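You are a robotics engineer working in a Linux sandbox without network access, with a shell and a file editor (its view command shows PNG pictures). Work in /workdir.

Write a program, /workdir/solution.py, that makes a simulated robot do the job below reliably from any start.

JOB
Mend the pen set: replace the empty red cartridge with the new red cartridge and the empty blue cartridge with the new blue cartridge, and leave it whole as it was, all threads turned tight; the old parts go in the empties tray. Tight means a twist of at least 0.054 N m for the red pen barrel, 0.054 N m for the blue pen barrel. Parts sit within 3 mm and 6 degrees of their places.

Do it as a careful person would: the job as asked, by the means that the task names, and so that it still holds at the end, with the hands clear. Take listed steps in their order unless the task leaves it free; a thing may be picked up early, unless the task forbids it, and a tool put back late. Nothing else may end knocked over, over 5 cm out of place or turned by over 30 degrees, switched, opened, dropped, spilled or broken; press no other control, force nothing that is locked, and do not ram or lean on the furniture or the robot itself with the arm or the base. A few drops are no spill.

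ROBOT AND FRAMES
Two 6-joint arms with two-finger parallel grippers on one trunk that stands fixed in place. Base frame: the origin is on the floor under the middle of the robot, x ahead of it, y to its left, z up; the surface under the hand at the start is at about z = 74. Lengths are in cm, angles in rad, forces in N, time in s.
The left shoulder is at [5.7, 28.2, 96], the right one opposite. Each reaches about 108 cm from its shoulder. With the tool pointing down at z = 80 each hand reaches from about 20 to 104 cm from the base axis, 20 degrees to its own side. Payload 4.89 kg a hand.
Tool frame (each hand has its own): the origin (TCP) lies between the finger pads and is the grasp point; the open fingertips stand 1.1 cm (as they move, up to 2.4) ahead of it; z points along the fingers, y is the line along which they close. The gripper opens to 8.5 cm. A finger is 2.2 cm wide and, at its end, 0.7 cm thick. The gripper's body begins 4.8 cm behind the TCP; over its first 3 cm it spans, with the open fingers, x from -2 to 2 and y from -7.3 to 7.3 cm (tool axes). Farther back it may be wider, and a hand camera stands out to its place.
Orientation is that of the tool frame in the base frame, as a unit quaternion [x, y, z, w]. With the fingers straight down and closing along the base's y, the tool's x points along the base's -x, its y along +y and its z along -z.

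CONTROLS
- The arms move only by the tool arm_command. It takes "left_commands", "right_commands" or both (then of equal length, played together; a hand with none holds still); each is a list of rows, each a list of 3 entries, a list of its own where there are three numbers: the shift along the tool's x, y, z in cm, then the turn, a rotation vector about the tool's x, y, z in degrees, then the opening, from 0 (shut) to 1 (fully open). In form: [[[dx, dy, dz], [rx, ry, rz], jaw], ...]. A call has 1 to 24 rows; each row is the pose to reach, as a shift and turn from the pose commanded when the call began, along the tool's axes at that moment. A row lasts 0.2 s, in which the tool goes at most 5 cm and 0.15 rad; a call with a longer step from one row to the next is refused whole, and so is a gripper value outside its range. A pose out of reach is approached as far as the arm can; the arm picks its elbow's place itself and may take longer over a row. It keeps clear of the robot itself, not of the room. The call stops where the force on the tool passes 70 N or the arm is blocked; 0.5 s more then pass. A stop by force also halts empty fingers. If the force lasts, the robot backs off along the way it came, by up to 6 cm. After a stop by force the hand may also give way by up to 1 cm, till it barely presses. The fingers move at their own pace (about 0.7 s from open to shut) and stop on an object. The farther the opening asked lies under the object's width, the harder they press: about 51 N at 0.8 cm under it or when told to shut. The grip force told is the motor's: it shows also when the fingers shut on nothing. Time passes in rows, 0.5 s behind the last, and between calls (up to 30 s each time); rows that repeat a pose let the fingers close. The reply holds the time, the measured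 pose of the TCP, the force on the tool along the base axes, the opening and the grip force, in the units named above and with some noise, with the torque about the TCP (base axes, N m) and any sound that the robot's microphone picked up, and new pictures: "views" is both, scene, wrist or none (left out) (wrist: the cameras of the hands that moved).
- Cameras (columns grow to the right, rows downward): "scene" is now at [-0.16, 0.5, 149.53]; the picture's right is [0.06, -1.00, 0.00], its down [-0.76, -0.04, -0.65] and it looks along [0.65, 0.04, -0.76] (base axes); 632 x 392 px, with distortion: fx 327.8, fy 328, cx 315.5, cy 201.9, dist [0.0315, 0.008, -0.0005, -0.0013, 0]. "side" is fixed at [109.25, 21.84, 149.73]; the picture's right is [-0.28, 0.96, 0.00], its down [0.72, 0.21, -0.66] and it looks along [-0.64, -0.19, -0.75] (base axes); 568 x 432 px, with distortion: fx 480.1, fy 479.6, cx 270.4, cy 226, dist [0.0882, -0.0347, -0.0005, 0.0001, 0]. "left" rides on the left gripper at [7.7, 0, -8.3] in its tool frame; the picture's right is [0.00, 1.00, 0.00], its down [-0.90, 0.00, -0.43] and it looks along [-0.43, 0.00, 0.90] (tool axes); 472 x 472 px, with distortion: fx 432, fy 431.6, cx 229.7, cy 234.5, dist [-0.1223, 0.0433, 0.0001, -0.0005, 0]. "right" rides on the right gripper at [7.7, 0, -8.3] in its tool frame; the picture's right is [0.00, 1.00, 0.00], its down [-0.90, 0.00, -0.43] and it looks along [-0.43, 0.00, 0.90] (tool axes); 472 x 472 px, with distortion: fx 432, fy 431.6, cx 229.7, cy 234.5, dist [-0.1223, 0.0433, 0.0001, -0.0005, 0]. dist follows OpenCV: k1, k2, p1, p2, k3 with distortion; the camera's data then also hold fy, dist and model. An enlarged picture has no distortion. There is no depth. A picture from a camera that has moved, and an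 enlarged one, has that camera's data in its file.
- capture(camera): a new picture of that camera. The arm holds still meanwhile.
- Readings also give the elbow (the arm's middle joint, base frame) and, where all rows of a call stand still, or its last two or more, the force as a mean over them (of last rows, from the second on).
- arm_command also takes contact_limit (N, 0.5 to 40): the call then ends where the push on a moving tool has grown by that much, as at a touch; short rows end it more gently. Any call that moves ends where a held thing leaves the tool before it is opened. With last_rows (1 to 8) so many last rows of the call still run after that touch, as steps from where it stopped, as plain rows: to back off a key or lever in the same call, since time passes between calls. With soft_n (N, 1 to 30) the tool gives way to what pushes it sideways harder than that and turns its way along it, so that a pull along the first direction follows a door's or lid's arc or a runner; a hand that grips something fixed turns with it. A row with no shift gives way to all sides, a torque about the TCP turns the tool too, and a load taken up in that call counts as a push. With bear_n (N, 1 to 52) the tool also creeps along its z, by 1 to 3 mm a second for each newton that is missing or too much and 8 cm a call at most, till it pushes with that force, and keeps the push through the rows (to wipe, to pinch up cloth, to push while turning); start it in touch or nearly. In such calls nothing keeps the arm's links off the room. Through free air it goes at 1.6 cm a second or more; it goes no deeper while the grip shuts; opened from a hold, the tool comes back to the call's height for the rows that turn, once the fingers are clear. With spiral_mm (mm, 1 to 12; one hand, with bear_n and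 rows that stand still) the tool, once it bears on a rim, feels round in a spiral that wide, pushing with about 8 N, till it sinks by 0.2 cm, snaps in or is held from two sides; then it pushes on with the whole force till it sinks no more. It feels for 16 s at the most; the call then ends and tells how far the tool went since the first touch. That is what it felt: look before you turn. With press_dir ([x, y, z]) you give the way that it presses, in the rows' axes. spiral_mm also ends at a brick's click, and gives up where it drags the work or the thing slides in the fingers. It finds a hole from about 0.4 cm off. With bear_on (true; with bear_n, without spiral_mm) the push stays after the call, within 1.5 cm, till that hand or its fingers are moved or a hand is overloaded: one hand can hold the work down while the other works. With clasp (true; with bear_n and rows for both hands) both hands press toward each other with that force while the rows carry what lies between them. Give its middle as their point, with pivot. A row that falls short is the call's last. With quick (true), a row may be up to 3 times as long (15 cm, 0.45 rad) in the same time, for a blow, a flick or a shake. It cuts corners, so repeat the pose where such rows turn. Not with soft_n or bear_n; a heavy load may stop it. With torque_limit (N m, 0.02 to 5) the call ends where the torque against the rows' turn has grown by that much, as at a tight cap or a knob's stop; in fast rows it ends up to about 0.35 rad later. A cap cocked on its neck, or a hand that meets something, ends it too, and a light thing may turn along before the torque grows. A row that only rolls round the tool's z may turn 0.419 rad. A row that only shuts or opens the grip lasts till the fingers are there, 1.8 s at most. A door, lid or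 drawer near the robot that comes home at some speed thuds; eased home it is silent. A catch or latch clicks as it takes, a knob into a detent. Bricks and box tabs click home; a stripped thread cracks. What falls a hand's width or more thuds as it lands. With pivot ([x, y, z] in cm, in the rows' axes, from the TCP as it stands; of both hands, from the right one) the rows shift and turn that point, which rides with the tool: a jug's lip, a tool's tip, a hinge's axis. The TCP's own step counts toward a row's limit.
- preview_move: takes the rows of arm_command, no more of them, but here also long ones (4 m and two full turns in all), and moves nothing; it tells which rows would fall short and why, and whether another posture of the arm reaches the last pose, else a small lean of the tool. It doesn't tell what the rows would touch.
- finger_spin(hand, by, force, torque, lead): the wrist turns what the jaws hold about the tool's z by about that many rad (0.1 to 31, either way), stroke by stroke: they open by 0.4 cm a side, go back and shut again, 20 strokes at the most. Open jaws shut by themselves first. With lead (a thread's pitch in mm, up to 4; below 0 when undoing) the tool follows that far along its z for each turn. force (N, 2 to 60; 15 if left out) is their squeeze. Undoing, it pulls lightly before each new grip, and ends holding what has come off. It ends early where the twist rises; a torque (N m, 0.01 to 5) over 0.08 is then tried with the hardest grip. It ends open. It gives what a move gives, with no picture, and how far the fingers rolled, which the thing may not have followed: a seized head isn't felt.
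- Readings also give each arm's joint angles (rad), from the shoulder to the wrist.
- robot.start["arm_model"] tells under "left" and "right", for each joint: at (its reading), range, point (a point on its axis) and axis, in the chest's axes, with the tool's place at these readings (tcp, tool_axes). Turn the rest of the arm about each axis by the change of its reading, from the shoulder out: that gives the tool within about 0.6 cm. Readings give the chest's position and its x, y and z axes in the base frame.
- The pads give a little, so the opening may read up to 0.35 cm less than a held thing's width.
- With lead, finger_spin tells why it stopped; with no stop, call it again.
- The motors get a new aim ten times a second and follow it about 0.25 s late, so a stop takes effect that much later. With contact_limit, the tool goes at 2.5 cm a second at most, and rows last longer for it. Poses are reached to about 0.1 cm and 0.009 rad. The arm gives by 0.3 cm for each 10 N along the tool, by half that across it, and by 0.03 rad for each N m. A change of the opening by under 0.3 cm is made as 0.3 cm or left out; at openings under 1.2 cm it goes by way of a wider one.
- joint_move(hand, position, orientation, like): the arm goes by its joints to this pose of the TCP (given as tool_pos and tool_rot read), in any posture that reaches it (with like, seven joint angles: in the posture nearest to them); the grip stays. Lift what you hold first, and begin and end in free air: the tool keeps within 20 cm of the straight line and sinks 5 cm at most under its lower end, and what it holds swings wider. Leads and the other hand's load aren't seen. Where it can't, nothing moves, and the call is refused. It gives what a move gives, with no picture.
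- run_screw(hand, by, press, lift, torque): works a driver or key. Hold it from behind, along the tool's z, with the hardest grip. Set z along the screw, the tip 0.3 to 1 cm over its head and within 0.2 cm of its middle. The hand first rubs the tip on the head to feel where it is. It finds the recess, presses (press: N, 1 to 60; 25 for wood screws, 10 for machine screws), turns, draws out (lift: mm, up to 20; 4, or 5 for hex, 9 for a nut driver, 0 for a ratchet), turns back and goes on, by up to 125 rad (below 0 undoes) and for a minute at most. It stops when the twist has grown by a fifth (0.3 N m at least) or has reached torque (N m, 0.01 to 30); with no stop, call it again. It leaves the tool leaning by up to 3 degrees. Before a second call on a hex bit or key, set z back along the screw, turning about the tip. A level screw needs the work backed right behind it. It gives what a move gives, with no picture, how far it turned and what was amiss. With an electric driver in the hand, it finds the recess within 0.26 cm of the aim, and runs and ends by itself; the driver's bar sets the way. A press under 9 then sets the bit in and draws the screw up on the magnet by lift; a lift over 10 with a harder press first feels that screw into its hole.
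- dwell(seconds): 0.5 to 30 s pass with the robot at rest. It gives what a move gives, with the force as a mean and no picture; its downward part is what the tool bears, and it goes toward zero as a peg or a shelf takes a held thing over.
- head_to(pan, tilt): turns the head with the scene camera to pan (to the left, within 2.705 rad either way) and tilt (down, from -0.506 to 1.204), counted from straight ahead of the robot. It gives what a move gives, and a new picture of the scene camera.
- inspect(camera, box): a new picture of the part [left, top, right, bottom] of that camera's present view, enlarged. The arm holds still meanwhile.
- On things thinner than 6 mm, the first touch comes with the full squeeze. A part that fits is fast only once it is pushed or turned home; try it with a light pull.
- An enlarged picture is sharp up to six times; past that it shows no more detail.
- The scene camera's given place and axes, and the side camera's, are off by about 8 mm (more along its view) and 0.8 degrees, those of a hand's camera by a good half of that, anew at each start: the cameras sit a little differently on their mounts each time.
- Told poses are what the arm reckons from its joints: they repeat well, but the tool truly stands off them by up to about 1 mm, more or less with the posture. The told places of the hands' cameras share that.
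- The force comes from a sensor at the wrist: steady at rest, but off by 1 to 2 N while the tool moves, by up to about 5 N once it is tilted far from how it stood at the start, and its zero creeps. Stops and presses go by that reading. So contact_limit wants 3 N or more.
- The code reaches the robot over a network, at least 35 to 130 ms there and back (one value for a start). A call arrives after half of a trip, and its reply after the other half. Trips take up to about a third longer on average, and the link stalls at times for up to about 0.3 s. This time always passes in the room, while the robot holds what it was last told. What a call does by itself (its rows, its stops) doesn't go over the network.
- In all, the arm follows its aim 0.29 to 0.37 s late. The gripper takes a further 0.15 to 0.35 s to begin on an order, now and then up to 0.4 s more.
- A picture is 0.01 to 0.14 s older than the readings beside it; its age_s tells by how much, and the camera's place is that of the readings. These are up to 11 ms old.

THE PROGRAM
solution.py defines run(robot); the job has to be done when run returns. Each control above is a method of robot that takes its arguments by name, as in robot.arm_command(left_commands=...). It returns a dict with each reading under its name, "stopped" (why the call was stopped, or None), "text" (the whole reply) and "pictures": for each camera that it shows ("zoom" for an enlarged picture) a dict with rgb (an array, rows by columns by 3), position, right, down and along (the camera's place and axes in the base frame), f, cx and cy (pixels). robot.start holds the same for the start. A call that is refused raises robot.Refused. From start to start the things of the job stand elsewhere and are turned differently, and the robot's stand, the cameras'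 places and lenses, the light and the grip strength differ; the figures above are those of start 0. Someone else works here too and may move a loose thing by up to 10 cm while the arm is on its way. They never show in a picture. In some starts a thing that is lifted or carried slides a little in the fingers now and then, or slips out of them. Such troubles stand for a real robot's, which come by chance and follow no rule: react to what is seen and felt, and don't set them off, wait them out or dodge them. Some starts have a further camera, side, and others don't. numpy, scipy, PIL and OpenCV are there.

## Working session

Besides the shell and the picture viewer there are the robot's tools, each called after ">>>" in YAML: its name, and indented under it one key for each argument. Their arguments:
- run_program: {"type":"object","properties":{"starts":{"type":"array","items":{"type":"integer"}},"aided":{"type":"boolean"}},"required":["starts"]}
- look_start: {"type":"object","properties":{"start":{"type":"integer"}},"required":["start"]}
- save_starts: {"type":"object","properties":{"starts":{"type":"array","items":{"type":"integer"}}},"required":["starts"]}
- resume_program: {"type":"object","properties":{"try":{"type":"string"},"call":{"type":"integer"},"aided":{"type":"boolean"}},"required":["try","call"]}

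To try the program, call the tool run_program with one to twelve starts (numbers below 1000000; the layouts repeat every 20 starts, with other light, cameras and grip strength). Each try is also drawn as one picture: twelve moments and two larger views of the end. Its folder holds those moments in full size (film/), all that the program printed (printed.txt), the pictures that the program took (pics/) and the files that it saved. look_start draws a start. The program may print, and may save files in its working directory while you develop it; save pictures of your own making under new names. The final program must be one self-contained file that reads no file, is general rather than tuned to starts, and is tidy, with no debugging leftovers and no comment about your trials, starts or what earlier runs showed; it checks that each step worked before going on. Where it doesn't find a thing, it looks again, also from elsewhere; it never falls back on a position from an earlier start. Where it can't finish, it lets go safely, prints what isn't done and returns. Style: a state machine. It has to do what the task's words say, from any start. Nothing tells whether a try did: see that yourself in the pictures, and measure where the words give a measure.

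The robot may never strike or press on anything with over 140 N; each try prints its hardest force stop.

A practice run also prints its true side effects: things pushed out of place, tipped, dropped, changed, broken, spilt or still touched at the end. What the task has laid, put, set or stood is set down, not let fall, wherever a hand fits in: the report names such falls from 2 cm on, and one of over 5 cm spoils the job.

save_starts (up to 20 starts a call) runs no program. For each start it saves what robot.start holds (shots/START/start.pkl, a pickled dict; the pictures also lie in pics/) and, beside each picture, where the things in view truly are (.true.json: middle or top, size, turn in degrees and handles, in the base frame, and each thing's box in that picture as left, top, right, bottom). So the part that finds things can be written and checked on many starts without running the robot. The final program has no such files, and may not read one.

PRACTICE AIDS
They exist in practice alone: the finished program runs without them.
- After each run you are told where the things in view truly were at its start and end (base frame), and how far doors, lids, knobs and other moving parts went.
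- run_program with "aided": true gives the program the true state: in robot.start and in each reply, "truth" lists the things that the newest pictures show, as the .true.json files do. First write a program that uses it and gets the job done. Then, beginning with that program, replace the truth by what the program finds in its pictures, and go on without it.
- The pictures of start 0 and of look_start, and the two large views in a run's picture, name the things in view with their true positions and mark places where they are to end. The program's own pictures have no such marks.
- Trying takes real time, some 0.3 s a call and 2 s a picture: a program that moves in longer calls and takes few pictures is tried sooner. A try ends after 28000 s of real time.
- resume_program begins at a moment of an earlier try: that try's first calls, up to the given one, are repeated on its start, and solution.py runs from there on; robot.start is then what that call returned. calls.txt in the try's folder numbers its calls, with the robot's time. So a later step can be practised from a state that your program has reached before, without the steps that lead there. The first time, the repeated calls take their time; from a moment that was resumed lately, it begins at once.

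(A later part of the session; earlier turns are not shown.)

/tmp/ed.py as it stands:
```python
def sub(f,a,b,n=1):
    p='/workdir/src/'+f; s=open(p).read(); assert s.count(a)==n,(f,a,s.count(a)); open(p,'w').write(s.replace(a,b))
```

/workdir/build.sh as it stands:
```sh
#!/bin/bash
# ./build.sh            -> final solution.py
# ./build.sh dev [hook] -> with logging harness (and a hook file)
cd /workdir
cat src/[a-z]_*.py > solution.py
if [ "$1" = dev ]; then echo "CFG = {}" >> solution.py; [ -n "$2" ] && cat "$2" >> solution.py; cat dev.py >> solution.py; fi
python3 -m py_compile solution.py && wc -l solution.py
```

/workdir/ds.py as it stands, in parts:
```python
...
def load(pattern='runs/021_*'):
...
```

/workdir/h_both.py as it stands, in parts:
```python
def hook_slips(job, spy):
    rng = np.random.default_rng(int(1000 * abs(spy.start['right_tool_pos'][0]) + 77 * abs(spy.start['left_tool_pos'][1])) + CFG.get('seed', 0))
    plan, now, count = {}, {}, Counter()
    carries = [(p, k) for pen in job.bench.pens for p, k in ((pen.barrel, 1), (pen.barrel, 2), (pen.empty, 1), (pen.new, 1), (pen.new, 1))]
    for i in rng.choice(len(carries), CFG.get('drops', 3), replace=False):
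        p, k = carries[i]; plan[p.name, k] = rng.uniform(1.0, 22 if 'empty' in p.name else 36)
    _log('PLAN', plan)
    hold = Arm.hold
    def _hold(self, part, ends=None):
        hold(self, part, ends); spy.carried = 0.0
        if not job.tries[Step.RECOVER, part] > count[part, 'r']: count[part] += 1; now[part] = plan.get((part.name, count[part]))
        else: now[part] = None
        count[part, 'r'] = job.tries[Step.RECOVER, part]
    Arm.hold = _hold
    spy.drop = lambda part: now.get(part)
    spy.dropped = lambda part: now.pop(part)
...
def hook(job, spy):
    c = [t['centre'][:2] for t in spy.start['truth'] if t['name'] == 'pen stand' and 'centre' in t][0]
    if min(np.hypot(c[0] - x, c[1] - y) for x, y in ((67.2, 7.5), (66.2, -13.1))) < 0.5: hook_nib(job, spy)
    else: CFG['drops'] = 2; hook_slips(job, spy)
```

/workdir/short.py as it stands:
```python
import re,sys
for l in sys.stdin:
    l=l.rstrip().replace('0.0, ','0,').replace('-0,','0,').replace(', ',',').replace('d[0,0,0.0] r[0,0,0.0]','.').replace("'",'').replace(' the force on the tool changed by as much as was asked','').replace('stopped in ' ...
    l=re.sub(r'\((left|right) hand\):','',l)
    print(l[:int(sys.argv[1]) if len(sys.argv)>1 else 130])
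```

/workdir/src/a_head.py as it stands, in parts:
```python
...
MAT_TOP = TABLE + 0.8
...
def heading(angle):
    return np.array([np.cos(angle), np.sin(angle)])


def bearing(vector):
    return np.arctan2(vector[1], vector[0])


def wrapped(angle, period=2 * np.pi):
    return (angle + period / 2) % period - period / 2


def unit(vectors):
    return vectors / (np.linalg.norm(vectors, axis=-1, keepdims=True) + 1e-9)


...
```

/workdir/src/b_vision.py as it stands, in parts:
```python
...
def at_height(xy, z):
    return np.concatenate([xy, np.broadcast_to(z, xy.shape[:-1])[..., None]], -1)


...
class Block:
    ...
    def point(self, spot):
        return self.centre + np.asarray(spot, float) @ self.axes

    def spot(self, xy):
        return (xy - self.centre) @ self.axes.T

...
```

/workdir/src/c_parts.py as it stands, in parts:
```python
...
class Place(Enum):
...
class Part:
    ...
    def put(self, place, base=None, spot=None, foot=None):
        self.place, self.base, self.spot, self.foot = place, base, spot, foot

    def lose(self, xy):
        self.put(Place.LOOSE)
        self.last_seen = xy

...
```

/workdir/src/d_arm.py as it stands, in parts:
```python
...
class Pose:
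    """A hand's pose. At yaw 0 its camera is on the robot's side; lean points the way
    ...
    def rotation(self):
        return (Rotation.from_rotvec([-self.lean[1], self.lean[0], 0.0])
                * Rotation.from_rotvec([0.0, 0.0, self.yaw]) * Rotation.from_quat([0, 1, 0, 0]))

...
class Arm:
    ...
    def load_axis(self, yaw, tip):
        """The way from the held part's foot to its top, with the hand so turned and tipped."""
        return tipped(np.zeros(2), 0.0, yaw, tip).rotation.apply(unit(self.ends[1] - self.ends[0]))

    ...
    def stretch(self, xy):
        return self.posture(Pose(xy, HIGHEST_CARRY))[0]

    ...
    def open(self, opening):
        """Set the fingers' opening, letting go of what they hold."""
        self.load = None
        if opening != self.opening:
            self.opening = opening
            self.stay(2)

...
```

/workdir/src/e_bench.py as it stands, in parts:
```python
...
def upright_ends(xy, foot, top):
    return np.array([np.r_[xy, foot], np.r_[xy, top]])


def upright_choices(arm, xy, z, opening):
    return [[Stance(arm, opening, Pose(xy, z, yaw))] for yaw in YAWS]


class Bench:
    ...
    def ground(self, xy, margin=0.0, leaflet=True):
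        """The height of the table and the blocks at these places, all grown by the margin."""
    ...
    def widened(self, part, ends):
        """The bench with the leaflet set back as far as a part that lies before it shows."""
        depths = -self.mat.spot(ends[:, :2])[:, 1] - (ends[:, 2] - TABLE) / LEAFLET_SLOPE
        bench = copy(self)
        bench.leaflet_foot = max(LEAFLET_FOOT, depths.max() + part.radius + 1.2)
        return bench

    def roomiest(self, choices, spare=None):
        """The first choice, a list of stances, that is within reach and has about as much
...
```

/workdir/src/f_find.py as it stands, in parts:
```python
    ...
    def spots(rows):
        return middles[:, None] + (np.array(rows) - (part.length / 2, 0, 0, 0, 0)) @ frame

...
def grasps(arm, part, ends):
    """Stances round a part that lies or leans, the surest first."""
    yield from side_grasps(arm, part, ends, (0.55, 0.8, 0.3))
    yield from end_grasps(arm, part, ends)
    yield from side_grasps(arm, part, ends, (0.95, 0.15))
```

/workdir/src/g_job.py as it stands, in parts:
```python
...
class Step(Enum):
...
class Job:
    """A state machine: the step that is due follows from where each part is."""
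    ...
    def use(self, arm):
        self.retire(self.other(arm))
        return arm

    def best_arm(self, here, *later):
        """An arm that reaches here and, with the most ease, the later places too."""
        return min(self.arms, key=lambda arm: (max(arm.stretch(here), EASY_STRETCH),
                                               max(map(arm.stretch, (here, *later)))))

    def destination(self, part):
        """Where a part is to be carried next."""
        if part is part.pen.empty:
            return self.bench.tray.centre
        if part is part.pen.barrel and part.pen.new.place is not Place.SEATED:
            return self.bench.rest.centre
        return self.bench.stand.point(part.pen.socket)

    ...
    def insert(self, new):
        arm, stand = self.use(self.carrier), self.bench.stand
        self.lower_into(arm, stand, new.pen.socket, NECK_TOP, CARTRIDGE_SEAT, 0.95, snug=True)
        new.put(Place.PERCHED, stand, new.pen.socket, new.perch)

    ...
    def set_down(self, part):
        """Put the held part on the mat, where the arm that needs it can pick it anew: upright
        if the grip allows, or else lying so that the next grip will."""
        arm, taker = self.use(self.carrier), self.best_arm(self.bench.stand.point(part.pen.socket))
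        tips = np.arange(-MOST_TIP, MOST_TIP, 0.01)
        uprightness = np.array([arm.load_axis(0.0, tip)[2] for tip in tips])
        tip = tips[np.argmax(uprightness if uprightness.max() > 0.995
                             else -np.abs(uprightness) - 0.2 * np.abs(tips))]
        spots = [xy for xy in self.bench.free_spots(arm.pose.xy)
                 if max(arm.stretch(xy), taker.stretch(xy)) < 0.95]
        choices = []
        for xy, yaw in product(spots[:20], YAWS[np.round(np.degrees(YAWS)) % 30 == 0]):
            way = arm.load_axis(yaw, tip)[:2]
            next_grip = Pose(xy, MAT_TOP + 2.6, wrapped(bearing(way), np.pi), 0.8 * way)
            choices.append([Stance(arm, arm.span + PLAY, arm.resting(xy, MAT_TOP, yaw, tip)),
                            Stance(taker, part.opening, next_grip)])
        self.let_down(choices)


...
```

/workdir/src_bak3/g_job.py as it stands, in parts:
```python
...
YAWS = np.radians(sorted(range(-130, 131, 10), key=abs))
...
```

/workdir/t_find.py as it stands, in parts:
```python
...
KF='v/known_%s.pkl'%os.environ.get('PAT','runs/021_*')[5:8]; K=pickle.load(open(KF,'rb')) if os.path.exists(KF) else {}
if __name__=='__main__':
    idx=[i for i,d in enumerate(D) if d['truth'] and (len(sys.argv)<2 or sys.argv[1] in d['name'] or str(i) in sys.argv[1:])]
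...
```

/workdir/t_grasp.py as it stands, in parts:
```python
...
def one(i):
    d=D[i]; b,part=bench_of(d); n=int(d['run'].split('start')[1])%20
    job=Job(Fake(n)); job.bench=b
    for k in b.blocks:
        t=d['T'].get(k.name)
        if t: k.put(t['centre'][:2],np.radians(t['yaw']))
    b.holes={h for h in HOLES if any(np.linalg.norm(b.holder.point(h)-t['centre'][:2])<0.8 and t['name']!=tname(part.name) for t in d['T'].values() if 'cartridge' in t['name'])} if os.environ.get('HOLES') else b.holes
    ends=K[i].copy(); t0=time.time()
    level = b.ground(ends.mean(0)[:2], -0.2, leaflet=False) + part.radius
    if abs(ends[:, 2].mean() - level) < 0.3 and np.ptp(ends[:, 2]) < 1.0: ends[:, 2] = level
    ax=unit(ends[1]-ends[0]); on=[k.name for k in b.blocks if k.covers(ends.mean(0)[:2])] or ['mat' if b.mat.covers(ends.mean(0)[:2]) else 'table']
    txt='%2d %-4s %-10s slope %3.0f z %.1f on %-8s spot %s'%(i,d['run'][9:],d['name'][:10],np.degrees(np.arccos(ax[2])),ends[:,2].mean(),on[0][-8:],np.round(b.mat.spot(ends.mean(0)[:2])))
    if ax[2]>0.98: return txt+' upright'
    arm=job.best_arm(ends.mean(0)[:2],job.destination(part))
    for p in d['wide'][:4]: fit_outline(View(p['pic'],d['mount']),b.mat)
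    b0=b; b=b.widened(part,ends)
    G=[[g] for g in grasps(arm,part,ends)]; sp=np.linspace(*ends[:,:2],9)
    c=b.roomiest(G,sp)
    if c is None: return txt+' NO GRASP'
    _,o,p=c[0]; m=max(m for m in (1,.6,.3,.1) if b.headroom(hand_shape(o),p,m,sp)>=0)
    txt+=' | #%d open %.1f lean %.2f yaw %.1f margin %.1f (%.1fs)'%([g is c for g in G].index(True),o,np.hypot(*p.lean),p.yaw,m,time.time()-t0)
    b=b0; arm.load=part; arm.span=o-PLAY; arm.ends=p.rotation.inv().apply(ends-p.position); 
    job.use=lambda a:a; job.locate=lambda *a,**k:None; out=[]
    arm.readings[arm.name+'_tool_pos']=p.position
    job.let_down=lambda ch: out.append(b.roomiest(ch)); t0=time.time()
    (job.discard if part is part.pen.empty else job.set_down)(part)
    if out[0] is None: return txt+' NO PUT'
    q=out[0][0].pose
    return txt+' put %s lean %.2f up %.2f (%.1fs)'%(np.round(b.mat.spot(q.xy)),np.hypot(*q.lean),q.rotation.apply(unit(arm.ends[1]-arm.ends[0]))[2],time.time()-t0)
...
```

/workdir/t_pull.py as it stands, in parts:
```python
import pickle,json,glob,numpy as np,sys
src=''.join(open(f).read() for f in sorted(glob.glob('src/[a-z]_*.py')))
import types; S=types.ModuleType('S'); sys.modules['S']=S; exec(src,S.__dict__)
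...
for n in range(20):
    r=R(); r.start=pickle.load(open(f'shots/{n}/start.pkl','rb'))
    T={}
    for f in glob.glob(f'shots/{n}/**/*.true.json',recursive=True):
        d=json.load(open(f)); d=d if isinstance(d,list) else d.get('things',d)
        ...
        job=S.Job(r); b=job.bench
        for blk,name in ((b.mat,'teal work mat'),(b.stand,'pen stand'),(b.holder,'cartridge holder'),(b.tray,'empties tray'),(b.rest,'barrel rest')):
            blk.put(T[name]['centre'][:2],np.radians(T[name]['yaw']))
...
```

```bash
cd /workdir; cat > t_cycle.py <<'EOF'
import pickle,json,glob,numpy as np,sys,os
src=''.join(open(f).read() for f in sorted(glob.glob('src/[a-z]_*.py')))
import types; S=types.ModuleType('S'); sys.modules['S']=S; exec(src,S.__dict__)
from multiprocessing import Pool
class R: pass
def make(n):
    r=R(); r.start=pickle.load(open(f'shots/{n}/start.pkl','rb'))
    T={}
    for f in glob.glob(f'shots/{n}/**/*.true.json',recursive=True):
        d=json.load(open(f)); d=d if isinstance(d,list) else d.get('things',d)
        for t in d:
            if 'centre' in t: T[t['name']]=t
    job=S.Job(r); b=job.bench
    for blk,name in ((b.mat,'teal work mat'),(b.stand,'pen stand'),(b.holder,'cartridge holder'),(b.tray,'empties tray'),(b.rest,'barrel rest')):
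        blk.put(T[name]['centre'][:2],np.radians(T[name]['yaw']))
    b.stand.yaw=np.radians(T['pen stand']['yaw']+180)
    job.locate=lambda *a,**k:None; job.use=lambda a:a
    return job
def one(seed):
    rng=np.random.default_rng(seed); n=seed%20; job=make(n); b=job.bench
    pen=b.pens[rng.integers(2)]; case=rng.integers(3)
    peg=max(S.PEGS,key=lambda p:np.linalg.norm(b.rest.point(p)-b.stand.centre))
    if case==0: part=pen.barrel
    elif case==1: part=pen.barrel; pen.empty.put(S.Place.DISCARDED); pen.new.put(S.Place.SEATED,b.stand,pen.socket,S.CARTRIDGE_SEAT)
    else: part=pen.new; pen.empty.put(S.Place.DISCARDED); pen.barrel.put(S.Place.STORED,b.rest,np.array(peg),S.REST_TOP)
    while True:
        xy=b.mat.point(rng.uniform((-30,-20),(30,13))); ax=S.heading(rng.uniform(-np.pi,np.pi))
        line=xy+np.linspace(-.5,.5,9)[:,None]*part.length*ax
        g=b.ground(line,part.radius,leaflet=False)
        if np.ptp(g)==0 and g[0]<=S.MAT_TOP and np.ptp(b.ground(line,0,leaflet=False))==0: break
    ends=S.at_height(line[[0,-1]],g[0]+part.radius)
    txt='seed %d lay %d case %d %s:'%(seed,n,case,np.round(b.mat.spot(xy)))
    for it in range(6):
        part.lose(ends.mean(0)[:2])
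        arm=job.best_arm(part.last_seen,job.destination(part))
        if S.unit(ends[1]-ends[0])[2]>0.98:
            ok=b.roomiest(S.upright_choices(arm,part.last_seen,ends[0,2]+part.hang,part.opening),part.last_seen)
            far=arm.stretch(job.destination(part))
            return it,txt+' upright %s%s far %.2f'%(arm.name[0],'' if ok else ' NOLIFT',far)
        c=b.widened(part,ends).roomiest([[s] for s in S.grasps(arm,part,ends)],np.linspace(*ends[:,:2],9))
        if c is None: return 9,txt+' NO GRASP'
        _,o,p=c[0]
        arm.load=part; arm.span=o-S.PLAY; arm.sag=S.SAG; arm.ends=p.rotation.inv().apply(ends-p.position); part.put(S.Place.FETCHED)
        arm.readings[arm.name+'_tool_pos']=p.position
        out=[]; job.let_down=lambda ch: out.append(b.roomiest(ch))
        job.tries[S.Step.SET_DOWN,part]+=1
        job.set_down(part)
        if out[0] is None: return 9,txt+' NO PUT'
        q=out[0][0].pose; ends=q.position+q.rotation.apply(arm.ends); arm.load=None
        a=S.unit(ends[1]-ends[0]); m=ends.mean(0)[:2]+rng.normal(size=2)*0.25
        if a[2]>0.98: ends=S.upright_ends(m,S.MAT_TOP,S.MAT_TOP+part.length)
        else: ends=S.at_height(m+np.outer([-.5,.5],S.unit(a[:2]))*part.length,S.MAT_TOP+part.radius)
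        txt+=' [%s open %.1f lean %.2f -> %s up %.2f way %.0f]'%(arm.name[0],o,np.hypot(*p.lean),np.round(m),a[2],np.degrees(S.bearing(a)))
    return 8,txt+' LOOP'
if __name__=='__main__':
    import collections
    with Pool(2) as p: Rr=p.map(one,range(int(sys.argv[1]),int(sys.argv[2])))
    print(collections.Counter(r[0] for r in Rr))
    for k,t in Rr:
        if k>2 or 'NOLIFT' in t: print(k,t[:330])
EOF
OMP_NUM_THREADS=1 timeout 560 python3 t_cycle.py 0 200
```

```text
Counter({2: 112, 1: 70, 8: 12, 9: 3, 3: 3})
9 seed 5 lay 5 case 2 [18. -3.]: NO GRASP
8 seed 6 lay 6 case 1 [-9. -8.]: [r open 2.5 lean 0.00 -> [74. -6.] up 0.00 way 60] [r open 2.5 lean 0.00 -> [75. -6.] up 0.00 way 60] [r open 2.5 lean 0.00 -> [75. -5.] up 0.00 way 60] [r open 2.5 lean 0.00 -> [75. -6.] up 0.00 way 60] [r open 2.5 lean 0.00 -> [75. -6.] up 0.00 way 60] [r open 2.5 lean 0.00 -> [75. -6.] up 0.00 w
9 seed 15 lay 15 case 2 [  4. -15.]: NO GRASP
3 seed 29 lay 9 case 0 [-22. -19.]: [r open 2.5 lean 0.00 -> [ 63. -22.] up 0.00 way -60] [l open 2.5 lean 0.00 -> [ 63. -20.] up 0.00 way 60] [l open 2.5 lean 0.80 -> [ 62. -20.] up 1.00 way -0] upright l far 0.85
8 seed 32 lay 12 case 0 [10.  7.]: [l open 2.5 lean 0.00 -> [65. -0.] up 0.00 way -60] [l open 2.5 lean 0.00 -> [66. -0.] up 0.00 way -60] [l open 2.5 lean 0.00 -> [65. -0.] up 0.00 way -60] [l open 2.5 lean 0.00 -> [65. -0.] up 0.00 way -60] [l open 2.5 lean 0.00 -> [65. -1.] up 0.00 way -60] [l open 2.5 lean 0.00 -> [66. -0.] up
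8 seed 36 lay 16 case 0 [-6.  9.]: [l open 2.5 lean 0.00 -> [ 55. -12.] up 0.00 way -60] [l open 2.5 lean 0.00 -> [ 55. -12.] up 0.00 way -60] [l open 2.5 lean 0.00 -> [ 54. -12.] up 0.00 way -60] [l open 2.5 lean 0.00 -> [ 55. -12.] up 0.00 way -60] [l open 2.5 lean 0.00 -> [ 54. -13.] up 0.00 way -60] [l open 2.5 lean 0.00 -> [ 
8 seed 46 lay 6 case 2 [-25. -11.]: [r open 1.7 lean 0.00 -> [74. -6.] up 0.00 way 60] [r open 1.7 lean 0.00 -> [75. -6.] up 0.00 way 60] [r open 1.7 lean 0.00 -> [75. -6.] up 0.00 way 60] [r open 1.7 lean 0.00 -> [75. -6.] up 0.00 way 60] [r open 1.7 lean 0.00 -> [74. -6.] up 0.00 way 60] [r open 1.7 lean 0.00 -> [75. -5.] up 0.0
3 seed 64 lay 4 case 2 [  1. -18.]: [l open 1.7 lean 0.50 -> [75. 19.] up 0.00 way -60] [l open 1.7 lean 0.00 -> [74. 19.] up 0.00 way -60] [l open 1.7 lean 0.80 -> [60. 20.] up 1.00 way 0] upright l far 0.81
8 seed 66 lay 6 case 2 [ 12. -18.]: [l open 1.7 lean 0.50 -> [75. -4.] up 0.00 way 60] [r open 1.7 lean 0.00 -> [74. -4.] up 0.00 way 60] [r open 1.7 lean 0.00 -> [75. -4.] up 0.00 way 60] [r open 1.7 lean 0.00 -> [75. -4.] up 0.00 way 60] [r open 1.7 lean 0.00 -> [75. -4.] up 0.00 way 60] [r open 1.7 lean 0.00 -> [75. -4.] up 0.0
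3 seed 84 lay 4 case 2 [-13. -11.]: [r open 1.7 lean 0.00 -> [60. -4.] up 0.00 way -0] [l open 1.7 lean 0.00 -> [59. -4.] up 0.00 way -0] [l open 1.7 lean 0.80 -> [59. -3.] up 1.00 way -0] upright l far 0.81
9 seed 106 lay 6 case 2 [ 28. -15.]: NO GRASP
8 seed 113 lay 13 case 0 [-20. -19.]: [r open 2.5 lean 0.50 -> [ 54. -14.] up 0.00 way -30] [l open 2.5 lean 0.00 -> [ 54. -14.] up 0.00 way -30] [l open 2.5 lean 0.00 -> [ 54. -15.] up 0.00 way -30] [l open 2.5 lean 0.00 -> [ 54. -14.] up 0.00 way -30] [l open 2.5 lean 0.00 -> [ 55. -14.] up 0.00 way -30] [l open 2.5 lean 0.00 ->
8 seed 132 lay 12 case 0 [26. 12.]: [l open 2.5 lean 0.00 -> [63. -1.] up 0.00 way -60] [l open 2.5 lean 0.00 -> [64. -0.] up 0.00 way -60] [l open 2.5 lean 0.00 -> [63. -1.] up 0.00 way -60] [l open 2.5 lean 0.00 -> [63. -0.] up 0.00 way -60] [l open 2.5 lean 0.00 -> [63. -0.] up 0.00 way -60] [l open 2.5 lean 0.00 -> [63. -0.] u
8 seed 146 lay 6 case 2 [-7. -6.]: [r open 1.7 lean 0.00 -> [75. -6.] up 0.00 way 60] [r open 1.7 lean 0.00 -> [74. -6.] up 0.00 way 60] [r open 1.7 lean 0.00 -> [75. -6.] up 0.00 way 60] [r open 1.7 lean 0.00 -> [75. -6.] up 0.00 way 60] [r open 1.7 lean 0.00 -> [75. -6.] up 0.00 way 60] [r open 1.7 lean 0.00 -> [75. -6.] up 0.00
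8 seed 150 lay 10 case 0 [-24. -10.]: [r open 2.5 lean 0.00 -> [ 53. -12.] up 0.00 way -60] [l open 2.5 lean 0.00 -> [ 54. -11.] up 0.00 way -60] [l open 2.5 lean 0.00 -> [ 54. -11.] up 0.00 way -60] [l open 2.5 lean 0.00 -> [ 54. -12.] up 0.00 way -60] [l open 2.5 lean 0.00 -> [ 54. -11.] up 0.00 way -60] [l open 2.5 lean 0.00 ->
8 seed 152 lay 12 case 0 [-14. -18.]: [r open 2.5 lean 0.00 -> [ 65. -10.] up 0.00 way -60] [l open 2.5 lean 0.00 -> [ 65. -11.] up 0.00 way -60] [l open 2.5 lean 0.00 -> [ 66. -10.] up 0.00 way -60] [l open 2.5 lean 0.00 -> [ 66. -10.] up 0.00 way -60] [l open 2.5 lean 0.00 -> [ 66. -10.] up 0.00 way -60] [l open 2.5 lean 0.00 ->
8 seed 166 lay 6 case 2 [27.  2.]: [l open 4.8 lean 0.00 -> [75. -4.] up 0.00 way 60] [r open 1.7 lean 0.00 -> [75. -3.] up 0.00 way 60] [r open 1.7 lean 0.00 -> [75. -4.] up 0.00 way 60] [r open 1.7 lean 0.00 -> [75. -4.] up 0.00 way 60] [r open 1.7 lean 0.00 -> [75. -4.] up 0.00 way 60] [r open 1.7 lean 0.00 -> [75. -3.] up 0.00
8 seed 185 lay 5 case 0 [-19.  10.]: [l open 2.5 lean 0.00 -> [60. -8.] up 0.00 way -60] [l open 2.5 lean 0.00 -> [59. -8.] up 0.00 way -60] [l open 2.5 lean 0.00 -> [60. -8.] up 0.00 way -60] [l open 2.5 lean 0.00 -> [59. -8.] up 0.00 way -60] [l open 2.5 lean 0.00 -> [60. -8.] up 0.00 way -60] [l open 2.5 lean 0.00 -> [59. -8.] 
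```

```bash
cd /workdir; cp -r src src_bak5; python3 - <<'EOF'
import sys; sys.path.insert(0,'/tmp')
from ed import sub
sub('g_job.py','''        arm, taker = self.use(self.carrier), self.best_arm(self.bench.stand.point(part.pen.socket))
        tips''','''        arm, fitter = self.use(self.carrier), self.best_arm(self.bench.stand.point(part.pen.socket))
        tips''')
sub('g_job.py','''                 if max(arm.stretch(xy), taker.stretch(xy)) < 0.95]
        choices = []
        for xy, yaw in product(spots[:20], YAWS[np.round(np.degrees(YAWS)) % 30 == 0]):
            way = arm.load_axis(yaw, tip)[:2]
            next_grip = Pose(xy, MAT_TOP + 2.6, wrapped(bearing(way), np.pi), 0.8 * way)
''','''                 if max(arm.stretch(xy), fitter.stretch(xy)) < 0.95]
        choices, yaws = [], YAWS[np.round(np.degrees(YAWS)) % 30 == 0]
        for xy, yaw in product(spots[self.tries[Step.SET_DOWN, part]:][:20], yaws):
            taker, way = self.best_arm(xy, self.destination(part)), arm.load_axis(yaw, tip)[:2]
            next_grip = Pose(xy, MAT_TOP + 2.6, wrapped(bearing(way), np.pi), 0.8 * way)
''')
EOF
OMP_NUM_THREADS=1 timeout 570 python3 t_cycle.py 0 200
```

```text
Counter({2: 117, 1: 70, 3: 10, 9: 3})
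9 seed 5 lay 5 case 2 [18. -3.]: NO GRASP
9 seed 15 lay 15 case 2 [  4. -15.]: NO GRASP
3 seed 26 lay 6 case 1 [-16. -18.]: [r open 8.2 lean 0.00 -> [ 59. -13.] up 0.00 way 60] [r open 2.5 lean 0.00 -> [ 58. -15.] up 0.00 way -90] [r open 2.5 lean 0.80 -> [ 59. -13.] up 1.00 way 0] upright r far 0.80
3 seed 50 lay 10 case 2 [29. -7.]: [l open 1.7 lean 0.00 -> [ 54. -10.] up 0.00 way 30] [r open 1.7 lean 0.00 -> [54. -8.] up 0.00 way 30] [r open 1.7 lean 0.80 -> [56. -8.] up 1.00 way -0] upright r far 0.71
3 seed 64 lay 4 case 2 [  1. -18.]: [l open 1.7 lean 0.50 -> [75. 19.] up 0.00 way -60] [l open 1.7 lean 0.00 -> [74. 17.] up 0.00 way 90] [l open 1.7 lean 0.80 -> [60. 20.] up 1.00 way 0] upright l far 0.81
3 seed 70 lay 10 case 1 [-27. -12.]: [r open 2.5 lean 0.25 -> [ 54. -10.] up 0.00 way 30] [r open 2.5 lean 0.00 -> [ 54. -11.] up 0.00 way -60] [r open 2.5 lean 0.80 -> [ 54. -13.] up 1.00 way -0] upright r far 0.71
3 seed 80 lay 0 case 2 [-29. -19.]: [r open 1.7 lean 0.00 -> [ 53. -16.] up 0.00 way 60] [r open 1.7 lean 0.00 -> [ 53. -18.] up 0.00 way 90] [r open 1.7 lean 0.80 -> [ 54. -12.] up 1.00 way 0] upright r far 0.76
3 seed 84 lay 4 case 2 [-13. -11.]: [r open 1.7 lean 0.00 -> [60. -6.] up 0.00 way 30] [l open 1.7 lean 0.00 -> [59. -8.] up 0.00 way -90] [l open 1.7 lean 0.80 -> [59. -5.] up 1.00 way 0] upright l far 0.81
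9 seed 106 lay 6 case 2 [ 28. -15.]: NO GRASP
3 seed 123 lay 3 case 2 [-27. -13.]: [r open 1.7 lean 0.25 -> [ 64. -16.] up 0.00 way 60] [l open 1.7 lean 0.00 -> [ 64. -18.] up 0.00 way 90] [l open 1.7 lean 0.80 -> [ 64. -12.] up 1.00 way 0] upright l far 0.89
3 seed 138 lay 18 case 1 [-20. -17.]: [r open 2.5 lean 0.25 -> [ 55. -28.] up 0.00 way 60] [r open 2.5 lean 0.00 -> [ 55. -30.] up 0.00 way -60] [r open 2.5 lean 0.80 -> [ 54. -26.] up 1.00 way 0] upright r far 0.76
3 seed 150 lay 10 case 0 [-24. -10.]: [r open 2.5 lean 0.00 -> [ 53. -10.] up 0.00 way 30] [l open 2.5 lean 0.00 -> [54. -7.] up 0.00 way 30] [l open 2.5 lean 0.80 -> [56. -8.] up 1.00 way 0] upright l far 0.81
3 seed 180 lay 0 case 1 [28.  8.]: [l open 2.5 lean 0.00 -> [ 54. -13.] up 0.00 way -90] [l open 2.5 lean 0.00 -> [ 54. -10.] up 0.00 way -90] [l open 2.5 lean 0.80 -> [ 54. -17.] up 1.00 way 0] upright r far 0.83
```

```bash
cd /workdir; cat h_both.py; echo ------; cat h_slips.py; echo ------; cat dev.py; for r in 2003 2012 2014 2016 2019; do echo "--- $r"; awk '/== PULL/,/== DISCARD/' runs/031_start$r/log.txt | grep -E "n14 " | python3 short.py 150; done
```

```text
def hook_slips(job, spy):
    rng = np.random.default_rng(int(1000 * abs(spy.start['right_tool_pos'][0]) + 77 * abs(spy.start['left_tool_pos'][1])) + CFG.get('seed', 0))
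    plan, now, count = {}, {}, Counter()
    carries = [(p, k) for pen in job.bench.pens for p, k in ((pen.barrel, 1), (pen.barrel, 2), (pen.empty, 1), (pen.new, 1), (pen.new, 1))]
    for i in rng.choice(len(carries), CFG.get('drops', 3), replace=False):
        p, k = carries[i]; plan[p.name, k] = rng.uniform(1.0, 22 if 'empty' in p.name else 36)
    _log('PLAN', plan)
    hold = Arm.hold
    def _hold(self, part, ends=None):
        hold(self, part, ends); spy.carried = 0.0
        if not job.tries[Step.RECOVER, part] > count[part, 'r']: count[part] += 1; now[part] = plan.get((part.name, count[part]))
        else: now[part] = None
        count[part, 'r'] = job.tries[Step.RECOVER, part]
    Arm.hold = _hold
    spy.drop = lambda part: now.get(part)
    spy.dropped = lambda part: now.pop(part)
def hook_nib(job, spy):
    """First pull of each pen is a straight one where the layout is 4 or 10, to provoke the nib."""
    wiggle = Arm.wiggle; draw = Job.draw; seen = set()
    def _draw(self, arm, empty, pose):
        if empty not in seen and CFG.get('straight', True):
            seen.add(empty); self.straddle(arm, empty, pose); self.grip(arm, empty); arm.follow(pose.at(pose.z + 1.7), 0.1); arm.hold(empty)
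        else: draw(self, arm, empty, pose)
    Job.draw = _draw
def hook(job, spy):
    c = [t['centre'][:2] for t in spy.start['truth'] if t['name'] == 'pen stand' and 'centre' in t][0]
    if min(np.hypot(c[0] - x, c[1] - y) for x, y in ((67.2, 7.5), (66.2, -13.1))) < 0.5: hook_nib(job, spy)
    else: CFG['drops'] = 2; hook_slips(job, spy)
------
def hook(job, spy):
    rng = np.random.default_rng(int(1000 * abs(spy.start['right_tool_pos'][0]) + 77 * abs(spy.start['left_tool_pos'][1])) + CFG.get('seed', 0))
    plan, now, count = {}, {}, Counter()
    carries = [(p, k) for pen in job.bench.pens for p, k in ((pen.barrel, 1), (pen.barrel, 2), (pen.empty, 1), (pen.new, 1), (pen.new, 1))]
    for i in rng.choice(len(carries), CFG.get('drops', 3), replace=False):
        p, k = carries[i]; plan[p.name, k] = rng.uniform(1.0, 22 if 'empty' in p.name else 36)
    _log('PLAN', plan)
    hold = Arm.hold
    def _hold(self, part, ends=None):
        hold(self, part, ends); spy.carried = 0.0
        if not job.tries[Step.RECOVER, part] > count[part, 'r']: count[part] += 1; now[part] = plan.get((part.name, count[part]))
        else: now[part] = None
        count[part, 'r'] = job.tries[Step.RECOVER, part]
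    Arm.hold = _hold
    spy.drop = lambda part: now.get(part)
    spy.dropped = lambda part: now.pop(part)
------


# ======================================================== dev harness
import time as _time, pickle as _pickle, traceback as _tb
_LOG = open('log.txt', 'w')
_CFG = dict(CFG)
def _log(*a): print(*a, file=_LOG, flush=True)
_TRUE = {}
_PICS = []
_TAG = [None]
_ROUND = [0]
_INLOC = [0]
def _state(job):
    b = job.bench
    return dict(blocks={k.name: (k.centre, k.yaw) for k in (b.mat,) + b.blocks},
                parts={p.name: (p.place.name, p.base and p.base.name, p.spot, p.foot, p.last_seen) for p in b.parts})
class _Spy:
    def __init__(s, robot): s._r = robot; s.start = robot.start; s.Refused = robot.Refused; s.n = 0; s.t = 0; s.drop = None; s.carried = 0.0; s.job = None
    def __getattr__(s, name):
        f = getattr(s._r, name)
        def call(**kw):
            if name == 'arm_command' and s.drop is not None:
                h = 'left' if 'left_commands' in kw else 'right'
                arm = getattr(s.job, h)
                if arm.load is not None and s.drop(arm.load) is not None and 'contact_limit' not in kw:
                    rows = kw[h + '_commands']
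                    P = np.array([[0, 0, 0]] + [r[0] for r in rows]); cum = s.carried + np.cumsum(np.linalg.norm(np.diff(P, axis=0), axis=1))
                    s.carried = cum[-1]
                    if cum[-1] > s.drop(arm.load):
                        k = int(np.argmax(cum > s.drop(arm.load))); s.dropped(arm.load); s.carried = 0.0
                        rows = (rows + rows[-1:] * 2)[:min(k + 3, 24)]; wide = min(1.0, max(0.3, (arm.span + 1.0) / 8.5))
                        _log(f'   DROP {arm.load.name} at row {k}')
                        plain(**{h + '_commands': [[r[0], r[1], r[2] if i < k else wide] for i, r in enumerate(rows)]})
                        r = plain(**{h + '_commands': [[[0, 0, 0], [0, 0, 0], 0.0]] * 2})
                        return dict(r, stopped='the held thing left the tool')
                elif all(a.load is None for a in s.job.arms): s.carried = 0.0
            return plain(**kw)
        def plain(**kw):
            s.n += 1
            try: r = f(**kw)
            except s.Refused as e:
                _log(f'  #{s.n} {name} REFUSED {e}'); raise
            s.t = r.get('t', s.t)
            for t in r.get('truth') or []:
                if 'centre' in t: _TRUE[t['name']] = dict(t, when=s.n)
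            if name == 'arm_command':
                h = 'left' if 'left_commands' in kw else 'right'; rows = kw[h + '_commands']
                o = {k: v for k, v in kw.items() if not k.endswith('commands') and k != 'press_dir'}
                _log(f"  #{s.n} t{s.t:.0f} {h[0].upper()} n{len(rows)} d{np.round(rows[-1][0], 2).tolist()} r{np.round(rows[-1][1]).tolist()} {o or ''} -> {r[h + '_tool_pos']} F{r.get(h + '_mean force', r[h + '_wrist_force'])} Tz{r[h + '_wrist_torque'][2]} w{r[h + '_grip_width']}/{r[h + '_finger_force']:.0f}",
                     r.get('heard') or '', ('STOP ' + r['stopped'][:110]) if r['stopped'] else '',
                     ' | '.join(l for l in r['text'].split('\n') if not l.startswith(('left', 'right', 'chest', 'head', 't:')))[:400] if 'spiral_mm' in kw else '')
            else:
                _log(f'  #{s.n} {name} {kw}')
                for k, p in (r.get('pictures') or {}).items():
                    _PICS.append(dict(n=s.n, cam=k, pic=p, tag=_TAG[0], round=_ROUND[0], circle=not _INLOC[0], state=_state(s.job), truth=[t for t in r.get('truth') or [] if 'centre' in t]))
            return r
        return call
def _tname(part):
    return part.name.replace(' barrel', ' pen barrel').replace('new ', '')
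_locate = Job.locate
def _loc(self, arm, block, spot=np.zeros(2), yaw=0.0):
    _INLOC[0] = 1
    try: v = _locate(self, arm, block, spot, yaw)
    finally: _INLOC[0] = 0
    t = _TRUE.get(block.name)
    if t: _log(f"   LOC {block.name} err {np.round(block.centre - t['centre'][:2], 2)} yaw {np.degrees(wrapped(block.yaw - np.radians(t['yaw']), np.pi)):.1f}")
    return v
Job.locate = _loc
_find = find_part
def find_part(views, bench, part, around, reach, *a):
    t0 = _time.time(); e, s = _find(views, bench, part, around, reach, *a); _ROUND[0] += 1; t = _TRUE.get(_tname(part))
    _log(f"   FIND {part.name} reach {reach} fit {s:.2f} mid {np.round(e.mean(0), 2)} slope {np.degrees(np.arccos(unit(e[1] - e[0])[2])):.0f} way {np.degrees(bearing(e[1] - e[0])):.0f} ({_time.time() - t0:.0f}s) TRUE {t and (t['centre'], t['tilt'], t['when'])}")
    return e, s
_search = Job.search
def _srch(self, arm, part):
    _ROUND[0] = 0; _TAG[0] = f'{part.name}#{self.tries[Step.RECOVER, part]}'
    try: return _search(self, arm, part)
    finally: _TAG[0] = None
Job.search = _srch
_choose = Bench.choose
def _ch(self, choices, spare=None):
    c = _choose(self, choices, spare); s = c[0]
    if np.hypot(*s.pose.lean) > 0 or len(choices) > 30: _log(f"   CHOICE {[k is c for k in choices].index(True)}/{len(choices)} open {s.opening:.1f} at {np.round(s.pose.position, 1)} yaw {s.pose.yaw:.2f} lean {np.round(s.pose.lean, 2)}")
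    return c
Bench.choose = _ch
_inked = inked
def inked(view, colour, xy, radius, low, high):
    v = _inked(view, colour, xy, radius, low, high); _log(f'   INK {colour} r{radius:.2f} z{low:.1f} {v:.2f}'); return v
_solve = solve_mount
def solve_mount(s):
    m, e = _solve(s); _log('   MOUNT', len(s), np.round(m, 4), 'err %.3f' % e); return m, e
def run(robot):
    spy = _Spy(robot); job = spy.job = Job(spy); t0 = _time.time()
    for step, f in list(job.handlers.items()):
        def h(subject, step=step, f=f):
            _log(f'== {step.name} {subject.name} (call {spy.n}, t {spy.t:.0f}, real {_time.time() - t0:.0f})')
            try: f(subject)
            except Exception as e:
                _log('!!', type(e).__name__, e); raise
        job.handlers[step] = h
    if 'hook' in globals(): hook(job, spy)
    try: job.run()
    except _Stop: pass
    except Exception: _log(_tb.format_exc()); print(_tb.format_exc()[-600:])
    _log(f'== END call {spy.n} t {spy.t:.0f} real {_time.time() - t0:.0f}')
    if _CFG.get('pics', True):
        _pickle.dump(dict(pics=_PICS, mounts={a.name: a.mount for a in job.arms}), open('data.pkl', 'wb'))
class _Stop(Exception): pass
--- 2003
  #117 t218 L n14 d[0,0,-0.24] r[0,0,0.0]  -> [78.95,9.51,84.25] F[3.75,0.96,-1.08] Tz0.05 w0.72/44
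  #118 t221 L n14 d[0,0,-0.2] r[0,0,0.0]  -> [78.95,9.52,84.38] F[2.03,2.59,-4.41] Tz0.04 w0.72/43
  #119 t225 L n14 d[0,0,-0.13] r[0,0,0.0]  -> [78.93,9.52,84.67] F[1.67,2.73,-0.5] Tz0.02 w0.72/44
  #120 t228 L n14 d[0,0,-0.27] r[0,0,0.0]  -> [78.96,9.51,84.94] F[2.2,2.33,-0.56] Tz-0.01 w0.72/44
  #121 t232 L n14 d[0,0,-0.3] r[0,0,0.0]  -> [78.94,9.48,85.25] F[1.33,0.51,0.38] Tz-0.01 w0.72/44 pop
  #122 t236 L n14 d[0,0,-0.36] r[0,0,0.0]  -> [78.86,9.42,85.57] F[-0.35,0.36,-0.56] Tz-0.01 w0.72/44
  #261 t497 L n14 d[-16.43,-48.94,13.0] r[0,0,78.0]  -> [77.62,1.22,92.92] F[0.3,0.4,-0.1] Tz-0.03 w2.79/0
  #268 t509 L n14 d[0,0,-0.24] r[0,0,0.0]  -> [77.59,1.26,84.34] F[-1.97,0.23,-2.72] Tz0.0 w0.72/44
  #269 t512 L n14 d[0,0,-0.19] r[0,0,0.0]  -> [77.61,1.26,84.53] F[-2.04,0.41,-2.44] Tz0.02 w0.72/44
  #270 t516 L n14 d[0,0,-0.23] r[0,0,0.0]  -> [77.64,1.26,84.88] F[-2.59,0.24,0.02] Tz-0.02 w0.72/43
  #271 t520 L n14 d[0,0,-0.33] r[0,0,0.0]  -> [77.67,1.27,85.35] F[-3.19,0.56,0.28] Tz-0.02 w0.72/44 pop
  #272 t523 L n14 d[0,0,-0.37] r[0,0,0.0]  -> [77.71,1.31,85.59] F[-0.14,0.36,-0.6] Tz-0.01 w0.72/44
--- 2012
  #73 t149 R n14 d[0,0,-0.24] r[0,0,0.0]  -> [77.89,-3.88,84.45] F[2.74,0.18,-2.08] Tz0.05 w0.72/39
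  #74 t153 R n14 d[0,0,-0.19] r[0,0,0.0]  -> [77.9,-3.87,84.63] F[3.35,0.66,-2.55] Tz0.04 w0.72/38
  #75 t156 R n14 d[0,0,-0.21] r[0,0,0.0]  -> [77.91,-3.87,84.92] F[2.68,-0.11,0.08] Tz0.04 w0.72/39
  #76 t160 R n14 d[0,0,-0.32] r[0,0,0.0]  -> [77.88,-3.88,85.29] F[2.27,0.38,0.53] Tz0.03 w0.72/39 pop
  #77 t164 R n14 d[0,0,-0.36] r[0,0,0.0]  -> [77.81,-3.86,85.56] F[-0.04,-0.11,-0.02] Tz0.01 w0.72/38
  #235 t478 R n14 d[0,0,-0.24] r[0,0,0.0]  -> [77.64,-12.26,84.41] F[-2.41,-2.76,-2.44] Tz0.04 w0.72/38
  #236 t482 R n14 d[0,0,-0.2] r[0,0,0.0]  -> [77.61,-12.24,84.6] F[-1.71,-2.73,-2.84] Tz0.05 w0.72/38
  #237 t485 R n14 d[0,0,-0.22] r[0,0,0.0]  -> [77.64,-12.27,84.92] F[-1.57,-1.24,0.25] Tz0.03 w0.72/38
  #238 t489 R n14 d[0,0,-0.34] r[0,0,0.0]  -> [77.66,-12.28,85.29] F[-0.82,-1.17,0.34] Tz0.02 w0.72/39 pop
  #239 t492 R n14 d[0,0,-0.37] r[0,0,0.0]  -> [77.63,-12.15,85.58] F[-0.29,-0.01,-0.43] Tz0.02 w0.72/39
--- 2014
  #72 t149 R n14 d[0,0,-0.24] r[0,0,0.0]  -> [66.08,-0.12,84.28] F[-2.44,0.19,-2.26] Tz-0.01 w0.7/42
  #73 t153 R n14 d[0,0,-0.19] r[0,0,0.0]  -> [66.08,-0.13,84.63] F[-2.25,-0.2,1.61] Tz-0.03 w0.7/42
  #74 t157 R n14 d[0,0,-0.34] r[0,0,0.0]  -> [66.08,-0.08,84.9] F[-0.59,-0.46,1.2] Tz-0.04 w0.7/42
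  #75 t160 R n14 d[0,0,-0.35] r[0,0,0.0]  -> [66.06,-0.05,85.22] F[-0.19,0.44,0.28] Tz-0.03 w0.7/42 pop
  #76 t164 R n14 d[0,0,-0.36] r[0,0,0.0]  -> [66.06,-0.06,85.54] F[-0.5,0.2,0.02] Tz-0.02 w0.7/42
  #333 t640 L n14 d[-16.65,-48.17,13.0] r[0,0,78.0]  -> [68.03,-8.0,92.62] F[-0.1,0.5,0.0] Tz0.02 w2.85/0
  #341 t653 L n14 d[0,0,-0.24] r[0,0,0.0]  -> [67.85,-8.4,84.22] F[1.41,-0.14,-2.39] Tz0.03 w0.7/42
  #342 t656 L n14 d[0,0,-0.18] r[0,0,0.0]  -> [67.81,-8.4,84.46] F[1.57,-0.19,-2.17] Tz0.04 w0.7/42
  #343 t660 L n14 d[0,0,-0.22] r[0,0,0.0]  -> [67.82,-8.39,84.7] F[1.48,-0.52,0.25] Tz0.02 w0.7/42
  #344 t663 L n14 d[0,0,-0.32] r[0,0,0.0]  -> [67.83,-8.41,85.09] F[2.37,-0.44,0.39] Tz0.0 w0.7/42 pop
  #345 t667 L n14 d[0,0,-0.35] r[0,0,0.0]  -> [67.78,-8.36,85.38] F[-0.22,0.36,0.04] Tz0.02 w0.7/42
  #346 t670 L n14 d[0,0,-0.37] r[0,0,0.0]  -> [67.8,-8.37,85.78] F[-0.25,0.45,0.27] Tz0.02 w0.7/42
--- 2016
  #156 t291 R n14 d[0,0,-0.24] r[0,0,0.0]  -> [67.42,-7.25,84.38] F[5.36,-0.07,-2.07] Tz0.04 w0.72/46
  #157 t295 R n14 d[0,0,-0.19] r[0,0,0.0]  -> [67.44,-7.26,84.51] F[5.78,0.12,-4.31] Tz0.04 w0.72/46
  #158 t298 R n14 d[0,0,-0.16] r[0,0,0.0]  -> [67.42,-7.28,84.79] F[5.07,-0.42,-1.98] Tz0.02 w0.72/47
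  #159 t302 R n14 d[0,0,-0.26] r[0,0,0.0]  -> [67.43,-7.29,85.05] F[5.25,-0.04,-1.54] Tz0.0 w0.72/47
  #160 t305 R n14 d[0,0,-0.3] r[0,0,0.0]  -> [67.42,-7.25,85.39] F[4.97,-0.54,0.71] Tz0.0 w0.72/47 pop
  #161 t309 R n14 d[0,0,-0.4] r[0,0,0.0]  -> [67.31,-7.23,85.72] F[0.68,-0.12,0.03] Tz0.0 w0.72/47
  #309 t613 L n14 d[-14.63,-49.18,13.0] r[0,0,69.0]  -> [66.25,-15.61,92.66] F[0.2,0.1,0.1] Tz0.0 w2.93/0
  #316 t625 L n14 d[0,0,-0.24] r[0,0,0.0]  -> [66.57,-15.58,84.33] F[1.94,-0.69,-2.89] Tz0.01 w0.72/47
  #317 t628 L n14 d[0,0,-0.17] r[0,0,0.0]  -> [66.58,-15.61,84.6] F[-0.56,-0.04,1.28] Tz-0.02 w0.72/47
  #318 t632 L n14 d[0,0,-0.32] r[0,0,0.0]  -> [66.6,-15.57,84.83] F[1.6,-0.37,0.45] Tz0.0 w0.72/46
  #319 t636 L n14 d[0,0,-0.33] r[0,0,0.0]  -> [66.58,-15.59,85.19] F[2.58,-0.58,1.01] Tz-0.03 w0.72/46 pop
  #320 t639 L n14 d[0,0,-0.37] r[0,0,0.0]  -> [66.57,-15.66,85.54] F[0.46,-0.03,0.17] Tz0.0 w0.72/47
--- 2019
  #65 t134 R n14 d[-13.33,42.83,13.0] r[0,0,-92.0]  -> [75.09,-4.23,92.82] F[0,-0.8,-0.3] Tz0.01 w8.5/0
  #73 t147 R n14 d[0,0,-0.24] r[0,0,0.0]  -> [74.94,-4.19,84.27] F[4.65,-0.08,-1.72] Tz0.03 w0.7/39
  #74 t150 R n14 d[0,0,-0.22] r[0,0,0.0]  -> [74.95,-4.22,84.46] F[4.52,-0.03,-3.48] Tz0.03 w0.7/40
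  #75 t154 R n14 d[0,0,-0.2] r[0,0,0.0]  -> [74.93,-4.21,84.81] F[3.82,-0.27,-0.64] Tz-0.01 w0.7/40
  #76 t158 R n14 d[0,0,-0.31] r[0,0,0.0]  -> [74.94,-4.23,85.15] F[4.19,-0.24,2.03] Tz0.0 w0.7/40 pop
  #77 t162 R n14 d[0,0,-0.42] r[0,0,0.0]  -> [74.82,-4.18,85.5] F[-0.27,-0.38,0.28] Tz0.0 w0.7/40
  #405 t750 L n14 d[-12.65,-42.68,13.08] r[-1.0,-6.0,87.0]  -> [74.37,-11.69,92.79] F[0.1,1.4,0.0] Tz-0.03 w2.85/0
  #414 t764 L n14 d[0,0,-0.24] r[0,0,0.0]  -> [75.51,-12.67,84.24] F[2.9,1.63,-1.16] Tz0.02 w0.7/40
  #415 t767 L n14 d[0,0,-0.22] r[0,0,0.0]  -> [75.52,-12.67,84.43] F[4.44,1.34,-2.64] Tz0.01 w0.7/40
  #416 t771 L n14 d[0,0,-0.2] r[0,0,0.0]  -> [75.51,-12.69,84.66] F[3.83,0.78,-2.75] Tz0.01 w0.7/40
  #417 t774 L n14 d[0,0,-0.23] r[0,0,0.0]  -> [75.5,-12.68,84.9] F[3.25,1.31,-0.85] Tz0.01 w0.7/40
  #418 t778 L n14 d[0,0,-0.32] r[0,0,0.0]  -> [75.49,-12.65,85.28] F[4.45,-1.07,-0.3] Tz0.01 w0.7/40 pop
  #419 t782 L n14 d[0,0,-0.36] r[0,0,0.0]  -> [75.43,-12.76,85.63] F[0.06,0.28,0.06] Tz-0.01 w0.7/40
```

```bash
cd /workdir; python3 - <<'EOF'
import sys; sys.path.insert(0,'/tmp')
from ed import sub
sub('g_job.py','''        """Put the held part on the mat, where the arm that needs it can pick it anew: upright
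        if the grip allows, or else lying so that the next grip will."""''','''        """Put the held part on the mat, each time elsewhere, for the arm that needs it to pick
        it anew: upright if the grip allows, or else lying so that the next grip will."""''')
EOF
(echo "CFG['seed'] = 5; CFG['drops'] = 3; CFG['pics'] = False"; cat h_slips.py) > h_slips2.py; ./build.sh dev h_slips2.py
```

```text
1767 solution.py
```

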